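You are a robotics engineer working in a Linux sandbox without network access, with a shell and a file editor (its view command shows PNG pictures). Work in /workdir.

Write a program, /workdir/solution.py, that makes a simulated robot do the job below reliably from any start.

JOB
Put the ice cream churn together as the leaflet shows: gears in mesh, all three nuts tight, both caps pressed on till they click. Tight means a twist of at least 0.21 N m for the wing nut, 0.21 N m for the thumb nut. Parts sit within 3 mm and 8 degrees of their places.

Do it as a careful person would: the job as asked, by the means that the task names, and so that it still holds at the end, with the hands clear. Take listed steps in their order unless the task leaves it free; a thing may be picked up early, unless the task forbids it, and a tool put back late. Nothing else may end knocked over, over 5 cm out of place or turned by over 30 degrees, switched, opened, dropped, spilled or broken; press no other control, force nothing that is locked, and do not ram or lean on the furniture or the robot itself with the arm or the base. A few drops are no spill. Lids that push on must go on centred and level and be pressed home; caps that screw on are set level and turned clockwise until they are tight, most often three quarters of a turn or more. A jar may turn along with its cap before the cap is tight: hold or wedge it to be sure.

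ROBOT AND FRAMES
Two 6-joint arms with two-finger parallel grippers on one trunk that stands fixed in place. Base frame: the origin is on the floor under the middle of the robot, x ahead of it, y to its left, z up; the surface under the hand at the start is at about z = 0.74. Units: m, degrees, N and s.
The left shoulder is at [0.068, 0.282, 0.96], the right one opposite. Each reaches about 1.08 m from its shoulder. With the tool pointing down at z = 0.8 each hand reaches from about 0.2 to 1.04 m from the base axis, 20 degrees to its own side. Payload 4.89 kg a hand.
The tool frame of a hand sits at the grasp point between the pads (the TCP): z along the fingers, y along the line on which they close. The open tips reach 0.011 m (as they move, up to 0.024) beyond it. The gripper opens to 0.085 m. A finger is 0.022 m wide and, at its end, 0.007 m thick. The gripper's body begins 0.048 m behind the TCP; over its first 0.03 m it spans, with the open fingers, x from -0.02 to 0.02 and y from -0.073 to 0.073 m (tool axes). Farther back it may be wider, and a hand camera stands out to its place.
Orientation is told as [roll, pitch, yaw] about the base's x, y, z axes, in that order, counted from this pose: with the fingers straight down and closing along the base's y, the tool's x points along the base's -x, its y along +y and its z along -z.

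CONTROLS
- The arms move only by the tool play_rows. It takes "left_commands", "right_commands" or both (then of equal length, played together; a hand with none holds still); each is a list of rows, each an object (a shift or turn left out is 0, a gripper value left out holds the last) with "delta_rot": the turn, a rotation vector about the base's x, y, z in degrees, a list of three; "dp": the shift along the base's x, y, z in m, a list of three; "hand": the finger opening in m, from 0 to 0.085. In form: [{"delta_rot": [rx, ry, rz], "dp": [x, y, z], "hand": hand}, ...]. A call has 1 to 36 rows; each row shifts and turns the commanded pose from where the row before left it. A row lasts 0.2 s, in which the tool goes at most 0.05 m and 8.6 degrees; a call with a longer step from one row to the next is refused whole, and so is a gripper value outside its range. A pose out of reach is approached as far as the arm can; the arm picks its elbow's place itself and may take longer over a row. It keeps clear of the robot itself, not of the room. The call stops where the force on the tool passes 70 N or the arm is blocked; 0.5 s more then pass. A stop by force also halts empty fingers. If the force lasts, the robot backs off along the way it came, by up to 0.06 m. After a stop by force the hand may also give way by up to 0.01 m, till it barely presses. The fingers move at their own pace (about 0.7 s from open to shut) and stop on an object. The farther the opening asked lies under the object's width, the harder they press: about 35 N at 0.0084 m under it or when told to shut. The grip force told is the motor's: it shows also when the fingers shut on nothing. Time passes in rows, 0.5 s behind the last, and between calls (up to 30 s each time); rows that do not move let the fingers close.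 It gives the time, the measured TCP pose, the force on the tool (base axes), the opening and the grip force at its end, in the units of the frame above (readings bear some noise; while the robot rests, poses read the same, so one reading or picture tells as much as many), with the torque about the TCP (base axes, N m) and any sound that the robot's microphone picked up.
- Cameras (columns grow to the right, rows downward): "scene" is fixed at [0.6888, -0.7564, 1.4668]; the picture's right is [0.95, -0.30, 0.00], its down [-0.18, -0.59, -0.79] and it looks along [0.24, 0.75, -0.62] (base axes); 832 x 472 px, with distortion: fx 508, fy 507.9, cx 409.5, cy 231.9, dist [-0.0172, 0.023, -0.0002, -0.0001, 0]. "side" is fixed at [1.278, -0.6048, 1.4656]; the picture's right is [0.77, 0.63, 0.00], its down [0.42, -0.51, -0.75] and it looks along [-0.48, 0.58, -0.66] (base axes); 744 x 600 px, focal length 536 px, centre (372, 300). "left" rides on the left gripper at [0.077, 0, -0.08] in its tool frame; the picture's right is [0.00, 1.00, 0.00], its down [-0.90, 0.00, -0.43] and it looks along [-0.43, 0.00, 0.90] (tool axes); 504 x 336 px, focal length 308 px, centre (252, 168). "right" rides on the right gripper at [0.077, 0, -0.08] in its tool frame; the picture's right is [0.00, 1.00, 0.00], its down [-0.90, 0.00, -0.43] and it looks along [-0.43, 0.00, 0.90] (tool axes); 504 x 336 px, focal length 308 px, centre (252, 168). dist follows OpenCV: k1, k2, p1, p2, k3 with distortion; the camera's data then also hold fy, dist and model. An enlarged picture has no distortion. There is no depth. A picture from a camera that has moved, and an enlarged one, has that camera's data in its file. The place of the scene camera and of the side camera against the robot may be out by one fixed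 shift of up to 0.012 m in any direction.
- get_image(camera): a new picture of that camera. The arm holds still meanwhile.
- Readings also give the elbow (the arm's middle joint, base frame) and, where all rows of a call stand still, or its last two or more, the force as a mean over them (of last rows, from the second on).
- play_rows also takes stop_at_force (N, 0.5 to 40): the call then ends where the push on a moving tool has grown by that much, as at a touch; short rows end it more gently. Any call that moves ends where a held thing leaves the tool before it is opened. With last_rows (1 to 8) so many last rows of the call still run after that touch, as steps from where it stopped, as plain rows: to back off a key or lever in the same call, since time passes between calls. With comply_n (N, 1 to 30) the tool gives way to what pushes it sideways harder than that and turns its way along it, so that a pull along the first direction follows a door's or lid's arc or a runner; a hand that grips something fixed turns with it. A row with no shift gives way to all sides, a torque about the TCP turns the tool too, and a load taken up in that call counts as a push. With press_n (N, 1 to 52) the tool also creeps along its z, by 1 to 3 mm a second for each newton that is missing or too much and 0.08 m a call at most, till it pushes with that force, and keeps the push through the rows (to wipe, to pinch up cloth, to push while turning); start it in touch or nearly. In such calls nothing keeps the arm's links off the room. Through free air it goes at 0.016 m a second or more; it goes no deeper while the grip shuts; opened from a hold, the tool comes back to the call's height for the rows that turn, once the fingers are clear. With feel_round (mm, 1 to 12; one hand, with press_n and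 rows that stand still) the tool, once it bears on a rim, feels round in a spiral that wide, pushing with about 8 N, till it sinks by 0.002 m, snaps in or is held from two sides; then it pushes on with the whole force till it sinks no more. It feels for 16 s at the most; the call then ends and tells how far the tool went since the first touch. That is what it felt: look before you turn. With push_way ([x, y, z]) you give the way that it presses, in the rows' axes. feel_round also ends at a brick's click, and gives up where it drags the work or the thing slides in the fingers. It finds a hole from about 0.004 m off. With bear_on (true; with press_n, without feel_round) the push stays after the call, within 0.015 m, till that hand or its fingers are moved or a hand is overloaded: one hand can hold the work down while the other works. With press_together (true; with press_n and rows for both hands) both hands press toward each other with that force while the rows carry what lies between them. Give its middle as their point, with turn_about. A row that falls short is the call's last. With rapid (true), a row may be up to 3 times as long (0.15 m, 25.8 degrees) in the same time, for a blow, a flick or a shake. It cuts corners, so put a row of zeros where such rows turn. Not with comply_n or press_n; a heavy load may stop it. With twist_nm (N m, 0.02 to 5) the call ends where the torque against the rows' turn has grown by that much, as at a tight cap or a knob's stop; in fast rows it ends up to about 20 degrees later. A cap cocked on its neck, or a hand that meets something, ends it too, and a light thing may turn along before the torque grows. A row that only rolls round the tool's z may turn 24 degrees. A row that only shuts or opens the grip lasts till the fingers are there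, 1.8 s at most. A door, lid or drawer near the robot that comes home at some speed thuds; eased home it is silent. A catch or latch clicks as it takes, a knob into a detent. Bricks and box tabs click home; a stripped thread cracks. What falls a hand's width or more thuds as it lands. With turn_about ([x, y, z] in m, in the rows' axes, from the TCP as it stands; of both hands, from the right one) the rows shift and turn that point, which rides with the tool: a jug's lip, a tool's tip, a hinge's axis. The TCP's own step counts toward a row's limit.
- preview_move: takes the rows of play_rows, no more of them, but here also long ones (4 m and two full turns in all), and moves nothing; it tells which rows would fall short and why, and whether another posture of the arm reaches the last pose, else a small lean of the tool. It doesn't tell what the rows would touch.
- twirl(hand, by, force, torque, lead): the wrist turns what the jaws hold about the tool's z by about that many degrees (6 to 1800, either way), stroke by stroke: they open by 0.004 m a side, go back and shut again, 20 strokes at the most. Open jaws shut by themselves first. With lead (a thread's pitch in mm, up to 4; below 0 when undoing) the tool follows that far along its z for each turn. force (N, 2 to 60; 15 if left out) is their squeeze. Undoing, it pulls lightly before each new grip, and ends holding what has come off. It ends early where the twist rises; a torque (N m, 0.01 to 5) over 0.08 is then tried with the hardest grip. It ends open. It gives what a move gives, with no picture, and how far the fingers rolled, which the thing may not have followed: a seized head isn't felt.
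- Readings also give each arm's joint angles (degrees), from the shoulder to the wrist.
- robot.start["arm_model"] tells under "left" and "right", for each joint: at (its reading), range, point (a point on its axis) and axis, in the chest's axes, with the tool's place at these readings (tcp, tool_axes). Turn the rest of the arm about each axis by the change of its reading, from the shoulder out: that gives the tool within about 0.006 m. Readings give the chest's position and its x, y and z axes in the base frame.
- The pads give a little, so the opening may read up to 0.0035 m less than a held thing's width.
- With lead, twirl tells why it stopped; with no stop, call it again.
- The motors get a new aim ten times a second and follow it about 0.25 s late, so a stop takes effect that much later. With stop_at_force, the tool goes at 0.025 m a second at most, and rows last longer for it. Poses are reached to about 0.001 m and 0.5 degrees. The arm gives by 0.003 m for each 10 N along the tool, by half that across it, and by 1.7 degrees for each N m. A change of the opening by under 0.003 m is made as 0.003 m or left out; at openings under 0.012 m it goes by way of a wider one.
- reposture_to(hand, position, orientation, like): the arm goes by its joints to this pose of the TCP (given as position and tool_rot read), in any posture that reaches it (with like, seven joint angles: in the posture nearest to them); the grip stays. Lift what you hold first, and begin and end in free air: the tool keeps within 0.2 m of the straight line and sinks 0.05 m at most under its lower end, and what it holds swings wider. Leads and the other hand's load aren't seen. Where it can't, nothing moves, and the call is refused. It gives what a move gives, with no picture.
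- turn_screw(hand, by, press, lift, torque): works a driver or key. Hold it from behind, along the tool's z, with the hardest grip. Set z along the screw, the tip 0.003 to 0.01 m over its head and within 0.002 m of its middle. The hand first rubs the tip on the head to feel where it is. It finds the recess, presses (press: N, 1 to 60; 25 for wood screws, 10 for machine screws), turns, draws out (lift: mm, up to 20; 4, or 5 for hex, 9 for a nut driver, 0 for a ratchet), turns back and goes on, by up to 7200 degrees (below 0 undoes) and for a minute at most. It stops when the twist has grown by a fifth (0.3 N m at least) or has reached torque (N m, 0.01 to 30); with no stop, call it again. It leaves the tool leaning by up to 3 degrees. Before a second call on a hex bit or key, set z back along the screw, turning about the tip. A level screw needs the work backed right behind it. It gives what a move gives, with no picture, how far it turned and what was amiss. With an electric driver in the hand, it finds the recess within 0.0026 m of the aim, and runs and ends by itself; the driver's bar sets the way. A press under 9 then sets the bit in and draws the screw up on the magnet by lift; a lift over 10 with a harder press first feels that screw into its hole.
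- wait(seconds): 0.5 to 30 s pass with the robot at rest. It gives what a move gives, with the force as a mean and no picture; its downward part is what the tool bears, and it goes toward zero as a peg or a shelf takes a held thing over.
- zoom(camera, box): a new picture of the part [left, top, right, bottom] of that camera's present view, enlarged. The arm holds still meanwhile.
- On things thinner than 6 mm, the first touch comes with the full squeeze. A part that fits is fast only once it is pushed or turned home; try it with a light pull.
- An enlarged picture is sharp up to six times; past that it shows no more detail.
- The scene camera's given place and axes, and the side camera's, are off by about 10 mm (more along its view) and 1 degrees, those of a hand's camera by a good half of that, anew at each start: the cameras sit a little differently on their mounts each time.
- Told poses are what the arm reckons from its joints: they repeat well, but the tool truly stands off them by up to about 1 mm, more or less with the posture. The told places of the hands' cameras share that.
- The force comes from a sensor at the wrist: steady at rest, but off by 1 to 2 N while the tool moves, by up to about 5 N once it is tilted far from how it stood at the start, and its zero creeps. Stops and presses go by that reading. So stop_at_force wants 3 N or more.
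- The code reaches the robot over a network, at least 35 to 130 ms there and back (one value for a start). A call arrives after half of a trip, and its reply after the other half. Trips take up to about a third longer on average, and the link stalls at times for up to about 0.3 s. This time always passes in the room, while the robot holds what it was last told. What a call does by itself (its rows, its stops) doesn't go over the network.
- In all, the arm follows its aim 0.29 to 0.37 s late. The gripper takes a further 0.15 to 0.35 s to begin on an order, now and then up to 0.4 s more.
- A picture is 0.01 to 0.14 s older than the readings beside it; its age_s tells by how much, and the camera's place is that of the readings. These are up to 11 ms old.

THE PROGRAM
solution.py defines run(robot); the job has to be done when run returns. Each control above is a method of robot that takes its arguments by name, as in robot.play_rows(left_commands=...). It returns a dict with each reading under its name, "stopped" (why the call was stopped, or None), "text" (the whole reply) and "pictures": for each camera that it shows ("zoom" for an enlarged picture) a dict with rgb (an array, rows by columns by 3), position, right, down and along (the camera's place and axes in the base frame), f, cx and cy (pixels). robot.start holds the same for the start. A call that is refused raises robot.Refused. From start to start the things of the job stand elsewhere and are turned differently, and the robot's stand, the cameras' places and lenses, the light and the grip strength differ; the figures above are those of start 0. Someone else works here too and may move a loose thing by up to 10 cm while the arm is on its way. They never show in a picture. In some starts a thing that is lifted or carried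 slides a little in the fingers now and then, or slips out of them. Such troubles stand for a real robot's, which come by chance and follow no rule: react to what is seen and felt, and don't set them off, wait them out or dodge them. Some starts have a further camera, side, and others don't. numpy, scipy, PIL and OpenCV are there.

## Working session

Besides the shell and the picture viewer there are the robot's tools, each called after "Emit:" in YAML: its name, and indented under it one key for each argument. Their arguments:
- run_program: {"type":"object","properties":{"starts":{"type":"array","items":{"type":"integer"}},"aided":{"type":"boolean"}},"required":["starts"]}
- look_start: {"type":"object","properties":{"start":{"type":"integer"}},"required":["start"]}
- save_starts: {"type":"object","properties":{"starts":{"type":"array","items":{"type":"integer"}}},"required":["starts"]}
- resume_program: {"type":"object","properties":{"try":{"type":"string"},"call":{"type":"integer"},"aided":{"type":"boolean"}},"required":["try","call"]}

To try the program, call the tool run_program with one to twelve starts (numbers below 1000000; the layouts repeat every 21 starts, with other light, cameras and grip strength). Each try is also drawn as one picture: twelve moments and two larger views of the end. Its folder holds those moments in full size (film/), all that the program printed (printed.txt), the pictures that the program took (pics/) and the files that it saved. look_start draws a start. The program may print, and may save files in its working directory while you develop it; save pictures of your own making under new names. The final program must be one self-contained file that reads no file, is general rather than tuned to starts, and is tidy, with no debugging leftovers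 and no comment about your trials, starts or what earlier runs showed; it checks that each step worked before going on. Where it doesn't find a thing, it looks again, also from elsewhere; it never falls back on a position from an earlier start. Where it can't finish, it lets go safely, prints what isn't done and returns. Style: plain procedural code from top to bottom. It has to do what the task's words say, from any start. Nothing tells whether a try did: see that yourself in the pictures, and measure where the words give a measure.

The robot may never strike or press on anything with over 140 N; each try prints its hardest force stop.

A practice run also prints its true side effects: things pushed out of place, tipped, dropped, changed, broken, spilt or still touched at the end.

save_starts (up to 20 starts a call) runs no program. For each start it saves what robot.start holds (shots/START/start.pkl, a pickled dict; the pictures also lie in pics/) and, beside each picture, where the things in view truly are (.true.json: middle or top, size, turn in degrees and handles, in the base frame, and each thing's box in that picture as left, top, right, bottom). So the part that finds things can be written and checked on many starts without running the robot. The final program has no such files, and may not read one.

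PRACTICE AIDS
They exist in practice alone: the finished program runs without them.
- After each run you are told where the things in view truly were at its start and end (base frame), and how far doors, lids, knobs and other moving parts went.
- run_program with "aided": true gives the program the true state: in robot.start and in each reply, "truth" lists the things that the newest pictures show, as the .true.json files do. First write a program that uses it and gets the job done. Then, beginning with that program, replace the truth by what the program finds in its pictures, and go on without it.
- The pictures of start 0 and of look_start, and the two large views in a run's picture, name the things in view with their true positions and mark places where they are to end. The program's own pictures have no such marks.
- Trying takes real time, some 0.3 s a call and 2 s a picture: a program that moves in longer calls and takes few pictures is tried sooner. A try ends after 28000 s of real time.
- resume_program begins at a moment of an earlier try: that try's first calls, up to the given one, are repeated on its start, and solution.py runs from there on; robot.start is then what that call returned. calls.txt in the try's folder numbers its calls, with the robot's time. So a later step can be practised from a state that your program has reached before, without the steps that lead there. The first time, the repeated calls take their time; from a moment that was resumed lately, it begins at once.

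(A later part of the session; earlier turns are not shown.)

Emit:
run_program:
  starts: [3,4,5,7,10,14,15,17]
  aided: true

```text
start 3: the program ran to its end; ended at 79 s after 62 calls; force stops 0; side effects: none; picture: runs/010_start3/film.png
truly, at the start (base frame, m): churn tub middle [0.871, 0.033, 0.826], turned -88.0 degrees; cream can middle [1.037, 0.151, 0.799], turned -96.0 degrees; dasher middle [1.004, 0.364, 0.84], turned -95.0 degrees; scraper slat middle [0.947, 0.394, 0.793], turned -95.0 degrees; scraper slat middle [0.942, 0.345, 0.793], turned -95.0 degrees; can lid middle [0.819, 0.255, 0.752], turned -91.0 degrees; gear frame middle [0.696, 0.001, 0.761], turned -79.0 degrees; large gear middle [0.95, -0.162, 0.749], turned -79.0 degrees; small gear middle [0.959, -0.256, 0.768], turned -74.0 degrees; crank arm middle [0.861, -0.234, 0.768], turned -73.0 degrees; crank grip middle [0.848, -0.385, 0.758], turned -125.0 degrees; wing nut middle [0.723, 0.326, 0.75], turned -117.0 degrees; wing nut middle [0.744, 0.391, 0.75], turned -85.0 degrees; shaft cap middle [0.67, -0.156, 0.747], turned -81.0 degrees; thumb nut middle [0.771, -0.162, 0.748], turned -108.0 degrees; grip cap middle [0.764, -0.259, 0.747], turned -121.0 degrees
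truly, at the end (base frame, m): churn tub middle [0.871, 0.033, 0.826], turned -88.0 degrees; cream can middle [1.037, 0.151, 0.799], turned -96.0 degrees; dasher middle [1.004, 0.364, 0.84], turned -95.0 degrees; scraper slat middle [0.947, 0.394, 0.793], turned -95.0 degrees; scraper slat middle [0.942, 0.345, 0.793], turned -95.0 degrees; can lid middle [0.819, 0.255, 0.752], turned -91.0 degrees; gear frame middle [0.696, 0.001, 0.761], turned -79.0 degrees; large gear middle [0.95, -0.162, 0.749], turned -79.0 degrees; small gear middle [0.959, -0.256, 0.768], turned -74.0 degrees; crank arm middle [0.861, -0.234, 0.768], turned -73.0 degrees; crank grip middle [0.848, -0.385, 0.758], turned -125.0 degrees; wing nut middle [0.723, 0.326, 0.75], turned -117.0 degrees; wing nut middle [0.744, 0.391, 0.75], turned -85.0 degrees; shaft cap middle [0.67, -0.156, 0.747], turned -81.0 degrees; thumb nut middle [0.771, -0.162, 0.748], turned -108.0 degrees; grip cap middle [0.764, -0.259, 0.747], turned -121.0 degrees

start 4: the program ran to its end; ended at 82 s after 62 calls; force stops 0; side effects: none; picture: runs/010_start4/film.png
truly, at the start (base frame, m): churn tub middle [0.925, 0.037, 0.826], turned -92.0 degrees; cream can middle [0.987, 0.249, 0.799], turned -72.0 degrees; dasher middle [0.945, 0.423, 0.84], turned -101.0 degrees; scraper slat middle [0.891, 0.46, 0.793], turned -101.0 degrees; scraper slat middle [0.881, 0.411, 0.793], turned -101.0 degrees; can lid middle [0.753, 0.248, 0.752], turned -93.0 degrees; gear frame middle [0.711, 0.018, 0.761], turned -77.0 degrees; large gear middle [0.924, -0.14, 0.749], turned -91.0 degrees; small gear middle [0.917, -0.275, 0.768], turned -109.0 degrees; crank arm middle [0.853, -0.185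, 0.768], turned -84.0 degrees; crank grip middle [0.827, -0.263, 0.758], turned -119.0 degrees; wing nut middle [0.836, 0.246, 0.75], turned -60.0 degrees; wing nut middle [0.782, 0.365, 0.75], turned -117.0 degrees; shaft cap middle [0.742, -0.24, 0.747], turned -72.0 degrees; thumb nut middle [0.748, -0.195, 0.748], turned -86.0 degrees; grip cap middle [0.683, -0.188, 0.747], turned -63.0 degrees
truly, at the end (base frame, m): churn tub middle [0.925, 0.037, 0.826], turned -92.0 degrees; cream can middle [0.987, 0.249, 0.799], turned -72.0 degrees; dasher middle [0.945, 0.423, 0.84], turned -101.0 degrees; scraper slat middle [0.891, 0.46, 0.793], turned -101.0 degrees; scraper slat middle [0.881, 0.411, 0.793], turned -101.0 degrees; can lid middle [0.753, 0.248, 0.752], turned -93.0 degrees; gear frame middle [0.711, 0.018, 0.761], turned -77.0 degrees; large gear middle [0.924, -0.14, 0.749], turned -91.0 degrees; small gear middle [0.917, -0.275, 0.768], turned -109.0 degrees; crank arm middle [0.853, -0.185, 0.768], turned -84.0 degrees; crank grip middle [0.827, -0.263, 0.758], turned -119.0 degrees; wing nut middle [0.836, 0.246, 0.75], turned -60.0 degrees; wing nut middle [0.782, 0.365, 0.75], turned -117.0 degrees; shaft cap middle [0.742, -0.24, 0.747], turned -72.0 degrees; thumb nut middle [0.748, -0.195, 0.748], turned -86.0 degrees; grip cap middle [0.683, -0.188, 0.747], turned -63.0 degrees

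start 5: the program ran to its end; ended at 81 s after 62 calls; force stops 0; side effects: none; picture: runs/010_start5/film.png
truly, at the start (base frame, m): churn tub middle [0.872, -0.005, 0.826], turned -91.0 degrees; cream can middle [0.946, 0.226, 0.799], turned -74.0 degrees; dasher middle [0.945, 0.372, 0.84], turned -110.0 degrees; scraper slat middle [0.897, 0.416, 0.793], turned -110.0 degrees; scraper slat middle [0.88, 0.369, 0.793], turned -110.0 degrees; can lid middle [0.814, 0.243, 0.752], turned -90.0 degrees; gear frame middle [0.705, 0.098, 0.761], turned -90.0 degrees; large gear middle [0.947, -0.184, 0.749], turned -95.0 degrees; small gear middle [0.937, -0.264, 0.768], turned -79.0 degrees; crank arm middle [0.853, -0.211, 0.768], turned -105.0 degrees; crank grip middle [0.93, -0.346, 0.758], turned -78.0 degrees; wing nut middle [0.735, 0.277, 0.75], turned -95.0 degrees; wing nut middle [0.694, 0.342, 0.75], turned -69.0 degrees; shaft cap middle [0.872, -0.286, 0.747], turned -114.0 degrees; thumb nut middle [0.675, -0.068, 0.748], turned -103.0 degrees; grip cap middle [0.733, -0.294, 0.747], turned -91.0 degrees
truly, at the end (base frame, m): churn tub middle [0.872, -0.005, 0.826], turned -91.0 degrees; cream can middle [0.946, 0.226, 0.799], turned -74.0 degrees; dasher middle [0.945, 0.372, 0.84], turned -110.0 degrees; scraper slat middle [0.897, 0.416, 0.793], turned -110.0 degrees; scraper slat middle [0.88, 0.369, 0.793], turned -110.0 degrees; can lid middle [0.814, 0.243, 0.752], turned -90.0 degrees; gear frame middle [0.705, 0.098, 0.761], turned -90.0 degrees; large gear middle [0.947, -0.184, 0.749], turned -95.0 degrees; small gear middle [0.937, -0.264, 0.768], turned -79.0 degrees; crank arm middle [0.853,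 -0.211, 0.768], turned -105.0 degrees; crank grip middle [0.93, -0.346, 0.758], turned -78.0 degrees; wing nut middle [0.735, 0.277, 0.75], turned -95.0 degrees; wing nut middle [0.694, 0.342, 0.75], turned -69.0 degrees; shaft cap middle [0.872, -0.286, 0.747], turned -114.0 degrees; thumb nut middle [0.675, -0.068, 0.748], turned -103.0 degrees; grip cap middle [0.733, -0.294, 0.747], turned -91.0 degrees

start 7: the program ran to its end; ended at 80 s after 62 calls; force stops 0; side effects: none; picture: runs/010_start7/film.png
truly, at the start (base frame, m): churn tub middle [0.894, 0.03, 0.826], turned -90.0 degrees; cream can middle [1.025, 0.222, 0.799], turned -93.0 degrees; dasher middle [0.962, 0.386, 0.84], turned -97.0 degrees; scraper slat middle [0.905, 0.418, 0.793], turned -97.0 degrees; scraper slat middle [0.899, 0.368, 0.793], turned -97.0 degrees; can lid middle [0.774, 0.244, 0.752], turned -85.0 degrees; gear frame middle [0.73, -0.009, 0.761], turned -75.0 degrees; large gear middle [0.952, -0.189, 0.749], turned -87.0 degrees; small gear middle [0.916, -0.277, 0.768], turned -76.0 degrees; crank arm middle [0.84, -0.16, 0.768], turned -86.0 degrees; crank grip middle [0.795, -0.372, 0.758], turned -53.0 degrees; wing nut middle [0.673, 0.275, 0.75], turned -54.0 degrees; wing nut middle [0.804, 0.34, 0.75], turned -71.0 degrees; shaft cap middle [0.788, -0.244, 0.747], turned -90.0 degrees; thumb nut middle [0.784, -0.203, 0.748], turned -95.0 degrees; grip cap middle [0.849, -0.281, 0.747], turned -81.0 degrees
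truly, at the end (base frame, m): churn tub middle [0.894, 0.03, 0.826], turned -90.0 degrees; cream can middle [1.025, 0.222, 0.799], turned -93.0 degrees; dasher middle [0.962, 0.386, 0.84], turned -97.0 degrees; scraper slat middle [0.905, 0.418, 0.793], turned -97.0 degrees; scraper slat middle [0.899, 0.368, 0.793], turned -97.0 degrees; can lid middle [0.774, 0.244, 0.752], turned -85.0 degrees; gear frame middle [0.73, -0.009, 0.761], turned -75.0 degrees; large gear middle [0.952, -0.189, 0.749], turned -87.0 degrees; small gear middle [0.916, -0.277, 0.768], turned -76.0 degrees; crank arm middle [0.84, -0.16, 0.768], turned -86.0 degrees; crank grip middle [0.795, -0.372, 0.758], turned -53.0 degrees; wing nut middle [0.673, 0.275, 0.75], turned -54.0 degrees; wing nut middle [0.804, 0.34, 0.75], turned -71.0 degrees; shaft cap middle [0.788, -0.244, 0.747], turned -90.0 degrees; thumb nut middle [0.784, -0.203, 0.748], turned -95.0 degrees; grip cap middle [0.849, -0.281, 0.747], turned -81.0 degrees

start 10: the program ran to its end; ended at 86 s after 62 calls; force stops 0; side effects: none; picture: runs/010_start10/film.png
truly, at the start (base frame, m): churn tub middle [0.922, 0.008, 0.826], turned -86.0 degrees; cream can middle [0.935, 0.239, 0.799], turned -96.0 degrees; dasher middle [0.943, 0.372, 0.84], turned -97.0 degrees; scraper slat middle [0.887, 0.404, 0.793], turned -97.0 degrees; scraper slat middle [0.881, 0.354, 0.793], turned -97.0 degrees; can lid middle [0.764, 0.225, 0.752], turned -105.0 degrees; gear frame middle [0.713, -0.069, 0.761], turned -102.0 degrees; large gear middle [0.94, -0.179, 0.749], turned -83.0 degrees; small gear middle [0.958, -0.274, 0.768], turned -102.0 degrees; crank arm middle [0.844, -0.187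, 0.768], turned -94.0 degrees; crank grip middle [0.898, -0.291, 0.758], turned -87.0 degrees; wing nut middle [0.755, 0.373, 0.75], turned -115.0 degrees; wing nut middle [0.705, 0.338, 0.75], turned -98.0 degrees; shaft cap middle [0.724, -0.241, 0.747], turned -108.0 degrees; thumb nut middle [0.79, -0.17, 0.748], turned -90.0 degrees; grip cap middle [0.835, -0.37, 0.747], turned -106.0 degrees
truly, at the end (base frame, m): churn tub middle [0.922, 0.008, 0.826], turned -86.0 degrees; cream can middle [0.935, 0.239, 0.799], turned -96.0 degrees; dasher middle [0.943, 0.372, 0.84], turned -97.0 degrees; scraper slat middle [0.887, 0.404, 0.793], turned -97.0 degrees; scraper slat middle [0.881, 0.354, 0.793], turned -97.0 degrees; can lid middle [0.764, 0.225, 0.752], turned -105.0 degrees; gear frame middle [0.713, -0.069, 0.761], turned -102.0 degrees; large gear middle [0.94, -0.179, 0.749], turned -83.0 degrees; small gear middle [0.958, -0.274, 0.768], turned -102.0 degrees; crank arm middle [0.844, -0.187, 0.768], turned -94.0 degrees; crank grip middle [0.898, -0.291, 0.758], turned -87.0 degrees; wing nut middle [0.755, 0.373, 0.75], turned -115.0 degrees; wing nut middle [0.705, 0.338, 0.75], turned -98.0 degrees; shaft cap middle [0.724, -0.241, 0.747], turned -108.0 degrees; thumb nut middle [0.79, -0.17, 0.748], turned -90.0 degrees; grip cap middle [0.835, -0.37, 0.747], turned -106.0 degrees

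start 14: the program ran to its end; ended at 84 s after 62 calls; force stops 0; side effects: none; picture: runs/010_start14/film.png
truly, at the start (base frame, m): churn tub middle [0.878, 0.024, 0.826], turned -86.0 degrees; cream can middle [0.919, 0.227, 0.799], turned -85.0 degrees; dasher middle [0.954, 0.421, 0.84], turned -77.0 degrees; scraper slat middle [0.89, 0.432, 0.793], turned -77.0 degrees; scraper slat middle [0.901, 0.383, 0.793], turned -77.0 degrees; can lid middle [0.724, 0.238, 0.752], turned -75.0 degrees; gear frame middle [0.722, -0.067, 0.761], turned -89.0 degrees; large gear middle [1.063, -0.088, 0.749], turned -69.0 degrees; small gear middle [0.932, -0.262, 0.768], turned -73.0 degrees; crank arm middle [0.85, -0.236, 0.768], turned -79.0 degrees; crank grip middle [0.942, -0.335, 0.758], turned -73.0 degrees; wing nut middle [0.815, 0.321, 0.75], turned -87.0 degrees; wing nut middle [0.821, 0.427, 0.75], turned -91.0 degrees; shaft cap middle [0.748, -0.238, 0.747], turned -125.0 degrees; thumb nut middle [0.805, -0.146, 0.748], turned -113.0 degrees; grip cap middle [0.827, -0.33, 0.747], turned -85.0 degrees
truly, at the end (base frame, m): churn tub middle [0.878, 0.024, 0.826], turned -86.0 degrees; cream can middle [0.919, 0.227, 0.799], turned -85.0 degrees; dasher middle [0.954, 0.421, 0.84], turned -77.0 degrees; scraper slat middle [0.89, 0.432, 0.793], turned -77.0 degrees; scraper slat middle [0.901, 0.383, 0.793], turned -77.0 degrees; can lid middle [0.724, 0.238, 0.752], turned -75.0 degrees; gear frame middle [0.722, -0.067, 0.761], turned -89.0 degrees; large gear middle [1.063, -0.088, 0.749], turned -69.0 degrees; small gear middle [0.932, -0.262, 0.768], turned -73.0 degrees; crank arm middle [0.85, -0.236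, 0.768], turned -79.0 degrees; crank grip middle [0.942, -0.335, 0.758], turned -73.0 degrees; wing nut middle [0.815, 0.321, 0.75], turned -87.0 degrees; wing nut middle [0.821, 0.427, 0.75], turned -91.0 degrees; shaft cap middle [0.748, -0.238, 0.747], turned -125.0 degrees; thumb nut middle [0.805, -0.146, 0.748], turned -113.0 degrees; grip cap middle [0.827, -0.33, 0.747], turned -85.0 degrees

start 15: the program ran to its end; ended at 80 s after 62 calls; force stops 0; side effects: none; picture: runs/010_start15/film.png
truly, at the start (base frame, m): churn tub middle [0.934, 0.026, 0.826], turned -85.0 degrees; cream can middle [1.007, 0.254, 0.799], turned -93.0 degrees; dasher middle [0.942, 0.39, 0.84], turned -109.0 degrees; scraper slat middle [0.893, 0.432, 0.793], turned -109.0 degrees; scraper slat middle [0.877, 0.385, 0.793], turned -109.0 degrees; can lid middle [0.707, 0.222, 0.752], turned -109.0 degrees; gear frame middle [0.7, -0.001, 0.761], turned -83.0 degrees; large gear middle [0.954, -0.221, 0.749], turned -89.0 degrees; small gear middle [0.964, -0.302, 0.768], turned -63.0 degrees; crank arm middle [0.866, -0.248, 0.768], turned -119.0 degrees; crank grip middle [0.826, -0.364, 0.758], turned -84.0 degrees; wing nut middle [0.825, 0.25, 0.75], turned -95.0 degrees; wing nut middle [0.74, 0.42, 0.75], turned -59.0 degrees; shaft cap middle [0.696, -0.191, 0.747], turned -104.0 degrees; thumb nut middle [0.762, -0.177, 0.748], turned -106.0 degrees; grip cap middle [0.715, -0.271, 0.747], turned -110.0 degrees
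truly, at the end (base frame, m): churn tub middle [0.934, 0.026, 0.826], turned -85.0 degrees; cream can middle [1.007, 0.254, 0.799], turned -93.0 degrees; dasher middle [0.942, 0.39, 0.84], turned -109.0 degrees; scraper slat middle [0.893, 0.432, 0.793], turned -109.0 degrees; scraper slat middle [0.877, 0.385, 0.793], turned -109.0 degrees; can lid middle [0.707, 0.222, 0.752], turned -109.0 degrees; gear frame middle [0.7, -0.001, 0.761], turned -83.0 degrees; large gear middle [0.954, -0.221, 0.749], turned -89.0 degrees; small gear middle [0.964, -0.302, 0.768], turned -63.0 degrees; crank arm middle [0.866, -0.248, 0.768], turned -119.0 degrees; crank grip middle [0.826, -0.364, 0.758], turned -84.0 degrees; wing nut middle [0.825, 0.25, 0.75], turned -95.0 degrees; wing nut middle [0.74, 0.42, 0.75], turned -59.0 degrees; shaft cap middle [0.696, -0.191, 0.747], turned -104.0 degrees; thumb nut middle [0.762, -0.177, 0.748], turned -106.0 degrees; grip cap middle [0.715, -0.271, 0.747], turned -110.0 degrees

start 17: the program ran to its end; ended at 82 s after 62 calls; force stops 0; side effects: none; picture: runs/010_start17/film.png
truly, at the start (base frame, m): churn tub middle [0.92, 0.003, 0.826], turned -86.0 degrees; cream can middle [0.947, 0.215, 0.799], turned -66.0 degrees; dasher middle [0.94, 0.401, 0.84], turned -99.0 degrees; scraper slat middle [0.884, 0.435, 0.793], turned -99.0 degrees; scraper slat middle [0.876, 0.385, 0.793], turned -99.0 degrees; can lid middle [0.719, 0.208, 0.752], turned -72.0 degrees; gear frame middle [0.691, -0.006, 0.761], turned -102.0 degrees; large gear middle [0.992, -0.192, 0.749], turned -93.0 degrees; small gear middle [0.963, -0.309, 0.768], turned -101.0 degrees; crank arm middle [0.873, -0.227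, 0.768], turned -97.0 degrees; crank grip middle [0.906, -0.334, 0.758], turned -113.0 degrees; wing nut middle [0.745, 0.305, 0.75], turned -59.0 degrees; wing nut middle [0.794, 0.427, 0.75], turned -120.0 degrees; shaft cap middle [0.792, -0.219, 0.747], turned -86.0 degrees; thumb nut middle [0.781, -0.171, 0.748], turned -81.0 degrees; grip cap middle [0.701, -0.233, 0.747], turned -67.0 degrees
truly, at the end (base frame, m): churn tub middle [0.92, 0.003, 0.826], turned -86.0 degrees; cream can middle [0.947, 0.215, 0.799], turned -66.0 degrees; dasher middle [0.94, 0.401, 0.84], turned -99.0 degrees; scraper slat middle [0.884, 0.435, 0.793], turned -99.0 degrees; scraper slat middle [0.876, 0.385, 0.793], turned -99.0 degrees; can lid middle [0.719, 0.208, 0.752], turned -72.0 degrees; gear frame middle [0.691, -0.006, 0.761], turned -102.0 degrees; large gear middle [0.992, -0.192, 0.749], turned -93.0 degrees; small gear middle [0.963, -0.309, 0.768], turned -101.0 degrees; crank arm middle [0.873, -0.227, 0.768], turned -97.0 degrees; crank grip middle [0.906, -0.334, 0.758], turned -113.0 degrees; wing nut middle [0.745, 0.305, 0.75], turned -59.0 degrees; wing nut middle [0.794, 0.427, 0.75], turned -120.0 degrees; shaft cap middle [0.792, -0.219, 0.747], turned -86.0 degrees; thumb nut middle [0.781, -0.171, 0.748], turned -81.0 degrees; grip cap middle [0.701, -0.233, 0.747], turned -67.0 degrees
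```

```bash
cd /workdir; ls runs; du -sh runs; df -h . | tail -1
```

```text
002_start0
003_start0
004_start0
005_start0
007_start0
008_start0
009_start0
010_start10
010_start14
010_start15
010_start17
010_start3
010_start4
010_start5
010_start7
408M	runs
/dev/vda        252G  2.1G   80G   3% /
```

```bash
cd /workdir && ls && cat mk.sh && wc -l src/* dbg.py dev.py cal1.py
```

```text
X0.pkl
__pycache__
cal0.py
cal1.py
col.py
dbg.py
dev.py
exp.py
geo0.pkl
geo1.pkl
meas1.py
meas2.py
mk.sh
mont.py
pics
runs
shots
solution.py
src
start0
summ.py
summ2.py
summ3.py
v
xlib.py
#!/bin/bash
# usage: mk.sh exp.py  -> dev solution
cd /workdir; cat src/*.py dbg.py "$@" > solution.py; python3 -m py_compile solution.py
  215 src/10_geometry.py
  128 src/20_shapes.py
  161 src/30_fit.py
  154 src/40_motion.py
   30 dbg.py
   60 dev.py
   39 cal1.py
  787 total
```

```bash
cd /workdir && cat src/10_geometry.py src/20_shapes.py
```

```text
import cv2
import numpy as np
from scipy.spatial.transform import Rotation

MM = 0.001
UP = np.array([0.0, 0.0, 1.0])


# ---------------------------------------------------------------- poses (4 x 4 matrices, base frame)

def frame(position=(0, 0, 0), turn=(0, 0, 0)):
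    """A pose from a position and a rotation vector in degrees."""
    pose = np.eye(4)
    pose[:3, :3] = Rotation.from_rotvec(np.array(turn, float), degrees=True).as_matrix()
    pose[:3, 3] = position
    return pose


def upright(x, y, z, yaw=0.0):
    return frame((x, y, z), (0, 0, yaw))


def inverse(pose):
    return np.linalg.inv(pose)


def apply(pose, points):
    return np.asarray(points, float) @ pose[:3, :3].T + pose[:3, 3]


def shifted(pose, shift):
    return frame(shift) @ pose


def turned(pose, turn, about=None):
    """The pose turned by a rotation vector in base axes, about a point (its own origin if left out)."""
    about = pose[:3, 3] if about is None else np.asarray(about, float)
    return frame(about) @ frame(turn=turn) @ frame(-about) @ pose


def turn_between(first, second):
    return Rotation.from_matrix(second[:3, :3] @ first[:3, :3].T).as_rotvec(degrees=True)


def yaw_of(pose):
    return np.degrees(np.arctan2(pose[1, 0], pose[0, 0]))


def lean_of(pose):
    return np.degrees(np.arccos(np.clip(pose[2, 2], -1, 1)))


def wrap(angle, period=360.0):
    return (angle + period / 2) % period - period / 2


def heading(angle):
    return np.array([np.cos(np.radians(angle)), np.sin(np.radians(angle)), 0.0])


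def bearing(vector):
    return np.degrees(np.arctan2(vector[1], vector[0]))


def gap(first, second):
    """The level distance between two points."""
    return float(np.hypot(first[0] - second[0], first[1] - second[1]))


# ---------------------------------------------------------------- shapes (given in mm, z up from the foot)
# A shape is a list of items: edges that show in a picture, round walls that show as
# silhouettes, and solids that hide what lies behind them.

def ring(radius, z, x=0.0, y=0.0, count=48):
    angle = (np.arange(count) + 0.5) * 2 * np.pi / count
    cos, sin, zero = np.cos(angle), np.sin(angle), np.zeros(count)
    points = np.stack([x + radius * cos, y + radius * sin, z + zero], 1)
    return [("edge", points * MM, np.stack([-sin, cos, zero], 1))]


def line(start, end, count=8):
    start, end = np.array(start, float), np.array(end, float)
    share = (np.arange(count)[:, None] + 1.0) / (count + 1)
    along = (end - start) / np.linalg.norm(end - start)
    return [("edge", (start + share * (end - start)) * MM, np.tile(along, (count, 1)))]


def rectangle(length, width, z, x=0.0, y=0.0, counts=(8, 8)):
    corners = [(x + a * length / 2, y + b * width / 2, z) for a, b in ((1, 1), (-1, 1), (-1, -1), (1, -1))]
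    return [item for i in range(4) for item in line(corners[i], corners[(i + 1) % 4], counts[i % 2])]


def polygon(radius, z, sides, count):
    corners = [radius * heading(360.0 * i / sides) + z * UP for i in range(sides + 1)]
    return [item for i in range(sides) for item in line(corners[i], corners[i + 1], count)]


def wall(radius, low, high, x=0.0, y=0.0, count=8, top_radius=None):
    radii = np.linspace(radius, top_radius or radius, count + 2)[1:-1]
    heights = np.linspace(low, high, count + 2)[1:-1]
    return [("wall", np.array([x, y]) * MM, radii * MM, heights * MM)]


def round_solid(radius, low, high, x=0.0, y=0.0, bore=0.0):
    return [("round", np.array([x, y, radius, bore, low, high]) * MM)]


def box_solid(length, width, low, high, x=0.0, y=0.0):
    return [("box", np.array([x - length / 2, y - width / 2, low]) * MM,
             np.array([x + length / 2, y + width / 2, high]) * MM)]


def cylinder(radius, low, high, x=0.0, y=0.0, count=48):
    return (ring(radius, high, x, y, count) + wall(radius, low, high, x, y, count // 6)
            + round_solid(radius, low, high, x, y))


def block(length, width, low, high, x=0.0, y=0.0, counts=(8, 8)):
    return rectangle(length, width, high, x, y, counts) + box_solid(length, width, low, high, x, y)


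def teeth(count, root, tip, z, root_width, tip_width):
    """The flanks and gaps of a gear's top face; one tooth points along x."""
    items = []
    for i in range(count):
        place = frame(turn=(0, 0, 360.0 * i / count))
        for side in (1, -1):
            items += line(*apply(place, [(root, side * root_width / 2, z), (tip, side * tip_width / 2, z)]), 3)
    return items


def patch(colour, points):
    return [("patch", np.array(points, float) * MM, colour)]


def dots(radius, z, x=0.0, y=0.0, count=8):
    return ring(radius, z, x, y, count)[0][1] / MM


def hidden(shape, points, eye):
    """Which points (shape's frame) the shape's solids hide from the eye."""
    ray = eye - points
    ray[np.abs(ray) < 1e-9] = 1e-9
    result = np.zeros(len(points), bool)
    slack = 0.3 * MM
    for item in shape:
        if item[0] == "box":
            a, b = (item[1] + slack - points) / ray, (item[2] - slack - points) / ray
            result |= np.maximum(np.minimum(a, b).max(1), 0) < np.minimum(np.maximum(a, b).min(1), 1)
        elif item[0] == "round":
            x, y, radius, bore, low, high = item[1]
            a, b = (low + slack - points[:, 2]) / ray[:, 2], (high - slack - points[:, 2]) / ray[:, 2]
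            first, last = np.maximum(np.minimum(a, b), 0), np.minimum(np.maximum(a, b), 1)
            offset, level = points[:, :2] - (x, y), ray[:, :2]
            nearest = np.clip(-(offset * level).sum(1) / (level ** 2).sum(1), first, last)
            reach = [np.linalg.norm(offset + share[:, None] * level, axis=1) for share in (nearest, first, last)]
            outside_bore = np.maximum(reach[1], reach[2]) > bore + slack if bore else True
            result |= (first < last) & (reach[0] < radius - slack) & outside_bore
    return result


def outline(shape, eye):
    """Points and tangents of the shape's edges and silhouettes, for an eye in the shape's frame."""
    points, tangents = [], []
    for item in shape:
        if item[0] == "edge":
            points.append(item[1])
            tangents.append(item[2])
        elif item[0] == "wall":
            _, centre, radii, heights = item
            to_eye = eye[:2] - centre
            slope = (radii[-1] - radii[0]) / (heights[-1] - heights[0])
            at_eye = radii[0] + slope * (eye[2] - heights[0])
            spread = np.arccos(np.clip(at_eye / np.linalg.norm(to_eye), -1, 1))
            for angle in np.arctan2(to_eye[1], to_eye[0]) + np.array([spread, -spread]):
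                out = np.array([np.cos(angle), np.sin(angle)])
                points.append(np.column_stack([centre + radii[:, None] * out, heights]))
                tangents.append(np.tile([*(slope * out), 1.0], (len(radii), 1)))
    return np.vstack(points), np.vstack(tangents)


def depth_outside(shape, points):
    """How far the points (shape's frame) lie outside the shape's solids; below zero inside."""
    result = np.full(len(points), np.inf)
    for item in shape:
        if item[0] == "box":
            beyond = np.maximum(item[1] - points, points - item[2])
        elif item[0] == "round":
            x, y, radius, bore, low, high = item[1]
            out = np.hypot(points[:, 0] - x, points[:, 1] - y)
            beyond = np.column_stack([np.maximum(out - radius, bore - out if bore else -1.0),
                                      np.maximum(low - points[:, 2], points[:, 2] - high)])
        else:
            continue
        result = np.minimum(result, np.linalg.norm(np.maximum(beyond, 0), axis=1) + np.minimum(beyond.max(1), 0))
    return result


def skin(shape, spacing):
    """Points spread over the shape's solids."""
    def spread(low, high):
        return np.linspace(low, high, int(np.ceil((high - low) / spacing)) + 1)

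    points = []
    for item in shape:
        if item[0] == "box":
            grid = np.stack(np.meshgrid(*map(spread, item[1], item[2])), -1).reshape(-1, 3)
            points.append(grid[((grid == item[1]) | (grid == item[2])).any(1)])
        elif item[0] == "round":
            x, y, radius, bore, low, high = item[1]
            for r in spread(bore, radius):
                angles = np.linspace(0, 2 * np.pi, int(2 * np.pi * r / spacing) + 4, endpoint=False)
                for z in spread(low, high) if r in (radius, bore) else (high,):
                    points.append(np.column_stack([x + r * np.cos(angles), y + r * np.sin(angles), z + 0 * angles]))
    return np.vstack(points)


# ---------------------------------------------------------------- the parts of the churn

def tub_shape():
    shape = (polygon(96.2, 135, 18, 4) + polygon(86, 135, 18, 4) + round_solid(94, 110, 135, bore=85)
             + round_solid(89, 55, 110, bore=81) + round_solid(83, 0, 55, bore=76) + round_solid(80, 0, 12)
             + patch("wood", dots(91, 135, count=18)) + patch("wood", dots(80, 100, count=9)))
    for side in (1, -1):
        x = 110.0 * side
        shape += (block(29, 32, 144, 150, x - 0.3 * side) + box_solid(6, 32, 95, 144, 95.5 * side)
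                  + wall(3, 150, 171, x) + ring(2.5, 172, x, count=12) + round_solid(3, 150, 172, x)
                  + patch("green", dots(10, 150, x, count=6)))
    return shape


def can_shape():
    return (ring(44.8, 118, count=96) + ring(48, 118, count=48) + wall(48, 0, 118, count=12)
            + round_solid(48, 0, 118, bore=45) + round_solid(48, 0, 4)
            + ring(12.5, 15, count=24) + ring(8.3, 15, count=24)
            + patch("dark", dots(45, 105, count=12)) + patch("pale", dots(46.5, 118, count=12)))


def dasher_shape():
    shape = (wall(5, 18.5, 67) + wall(5, 79.5, 143, count=16) + ring(5, 143, count=16) + round_solid(5, 0, 143)
             + block(7, 7, 143, 161, counts=(3, 3)) + wall(3.2, 161, 170, count=4) + ring(2.5, 170.5, count=12)
             + round_solid(3.2, 161, 171) + patch("steel", [(0, 0, z) for z in (100, 120, 140, 160)]))
    for low, high in ((9, 18.5), (67.5, 79.5)):
        shape += block(83.8, 15.9, low, high, counts=(16, 5)) + rectangle(83.8, 15.9, low, counts=(8, 3))
        shape += patch("steel", [(x, 0, high) for x in (-20, -12, 12, 20)])
        for x in (32, -32):
            shape += rectangle(14.6, 6.6, high, x, counts=(5, 3))
    return shape


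def slat_shape():
    return (block(13.7, 5.7, 0, 90, counts=(8, 4)) + patch("wood", [(0, 0, z) for z in (30, 50, 70, 90)])
            + [item for x in (6.9, -6.9) for y in (2.9, -2.9) for item in line((x, y, 18), (x, y, 90), 10)])


def stand_shape():
    return (block(110, 120, 0, 24, counts=(16, 16)) + rectangle(110, 120, 0)
            + patch("wood", [(x, y, 24) for x in (-48, 0, 48) for y in (-53, -10, 53)])
            + [item for x in (25, -25) for item in rectangle(16, 8, 24, x, -30, (4, 3))])


def lid_shape():
    return (ring(51, 9.5, count=72) + round_solid(51, 6, 9.5) + round_solid(44, 0, 6) + cylinder(13.8, 9.5, 23.7)
            + ring(5.7, 23.7, count=32) + patch("dark", dots(2.5, 23.7, count=4))
            + patch("pale", dots(40, 9.5)) + patch("pale", dots(10, 23.7, count=4)))


def frame_shape():
    return (block(252, 40, 0, 10, counts=(40, 10)) + ring(5.5, 10, count=24)
            + ring(3.5, 10, 110, count=16) + ring(3.5, 10, -110, count=16) + cylinder(5, 10, 41, 50, count=24)
            + patch("green", [(x, y, 10) for x in range(-120, 121, 30) for y in (-14, 14)]))


def wing_nut_shape():
    shape = (cylinder(8, 0, 9.4, count=32) + ring(8, 0, count=24) + ring(3.35, 9.4, count=24)
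             + patch("dark", dots(1.2, 9.4, count=3)) + patch("steel", [(0, 6, 9.4), (0, -6, 9.4)]))
    for side in (1, -1):
        shape += (rectangle(5, 3.7, 18.6, 13.4 * side, counts=(4, 3)) + box_solid(5, 4, 7, 18.6, 13.5 * side)
                  + box_solid(4, 4, 3, 13, 9 * side) + patch("steel", [(13 * side, 0, 17), (10 * side, 0, 12)]))
        for y in (1.9, -1.9):
            shape += line((6 * side, y, 9.4), (11 * side, y, 18.6), 4) + line((16 * side, y, 8), (16 * side, y, 18.6), 4)
    return shape


def small_gear_shape():
    return (teeth(16, 17.5, 22.4, 8.3, 4.5, 1.45) + round_solid(17, 0, 8.3) + cylinder(13.7, 8.3, 36.3)
            + block(16.6, 16.6, 36.3, 44.7) + wall(3, 44.7, 56, count=6) + ring(2, 57, count=12)
            + round_solid(3, 44.7, 57) + patch("red", dots(17, 8.3)) + patch("red", dots(11, 36.3)))


def large_gear_shape():
    return (teeth(24, 27.5, 32.5, 8.6, 4.6, 1.55) + round_solid(27, 0, 8.6) + block(22, 22, 8.6, 18.4)
            + rectangle(7.4, 7.4, 18.4, counts=(6, 6)) + patch("cream", dots(22, 8.6)) + patch("dark", dots(1, 18.4, count=2)))


def crank_shape():
    return (block(29.7, 29.7, 0, 10) + rectangle(29.7, 29.7, 0, counts=(5, 5)) + rectangle(17.7, 17.7, 10)
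            + block(61, 15.7, 0, 9, 45.3, counts=(16, 5)) + cylinder(4, 9, 54.8, 66, count=24) + ring(2.8, 56, 66, count=12)
            + patch("green", [(12, 12, 10), (12, -12, 10), (-12, 12, 10), (-12, -12, 10), (-12, 0, 10)])
            + patch("green", [(x, 0, 9) for x in (22, 34, 46, 56, 73)]))


def cap_shape(colour):
    return (cylinder(8.9, 0, 11.8) + ring(8.9, 0) + ring(7, 13.9) + round_solid(7, 11.8, 13.9)
            + patch(colour, dots(5, 13.9)))


def thumb_nut_shape():
    return (ring(14.2, 0) + round_solid(14.2, 0, 3) + cylinder(13.2, 3, 15) + ring(3.3, 15, count=16)
            + patch("black", dots(9.5, 15)))


def grip_shape():
    return (cylinder(11.85, 0, 36) + ring(11.85, 0) + ring(5.7, 36, count=24) + ring(4.5, 35, count=16)
            + patch("brown", dots(9, 36)) + patch("brown", [(0, 0, 8), (0, 0, 16)]) + patch("dark", dots(1.5, 35, count=2)))


def tip_reach(opening):
    """How far the finger tips stand beyond the TCP."""
    return 0.024 - 0.057 + np.sqrt(0.057 ** 2 - (opening / 2 - 0.0063) ** 2)


def gripper_shape(opening):
    """Fingers, linkage, body and camera, in the tool's frame."""
    half, tip = opening / MM / 2, tip_reach(opening) / MM
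    shape = (box_solid(40, 80, -100, -48) + round_solid(40, -280, -95) + box_solid(36, 30, -120, -84, 80)
             + box_solid(26, 38, -126, -84, -45))
    for side in (1, -1):
        shape += (box_solid(22, 7, tip - 37.5, tip, 0, side * (half + 3.5))
                  + box_solid(15, 13, tip - 43, tip - 7, 0, side * (half + 6.5))
                  + box_solid(36, 33, tip - 62, tip - 43, 0, side * (half + 16.5))
                  + box_solid(28, 30, tip - 108, tip - 62, 0, side * (49 + 0.3 * half)))
    return shape


# kind: its shape and the angle after which it looks the same (0: round)
KINDS = {
    "tub": (tub_shape(), 180), "can": (can_shape(), 0), "stand": (stand_shape(), 360),
    "dasher": (dasher_shape(), 180), "slat": (slat_shape(), 180), "lid": (lid_shape(), 0),
    "frame": (frame_shape(), 360), "wing nut": (wing_nut_shape(), 180), "large gear": (large_gear_shape(), 90),
    "small gear": (small_gear_shape(), 90), "crank": (crank_shape(), 360), "shaft cap": (cap_shape("gold"), 0),
    "thumb nut": (thumb_nut_shape(), 0), "grip": (grip_shape(), 0), "grip cap": (cap_shape("red"), 0),
}
```

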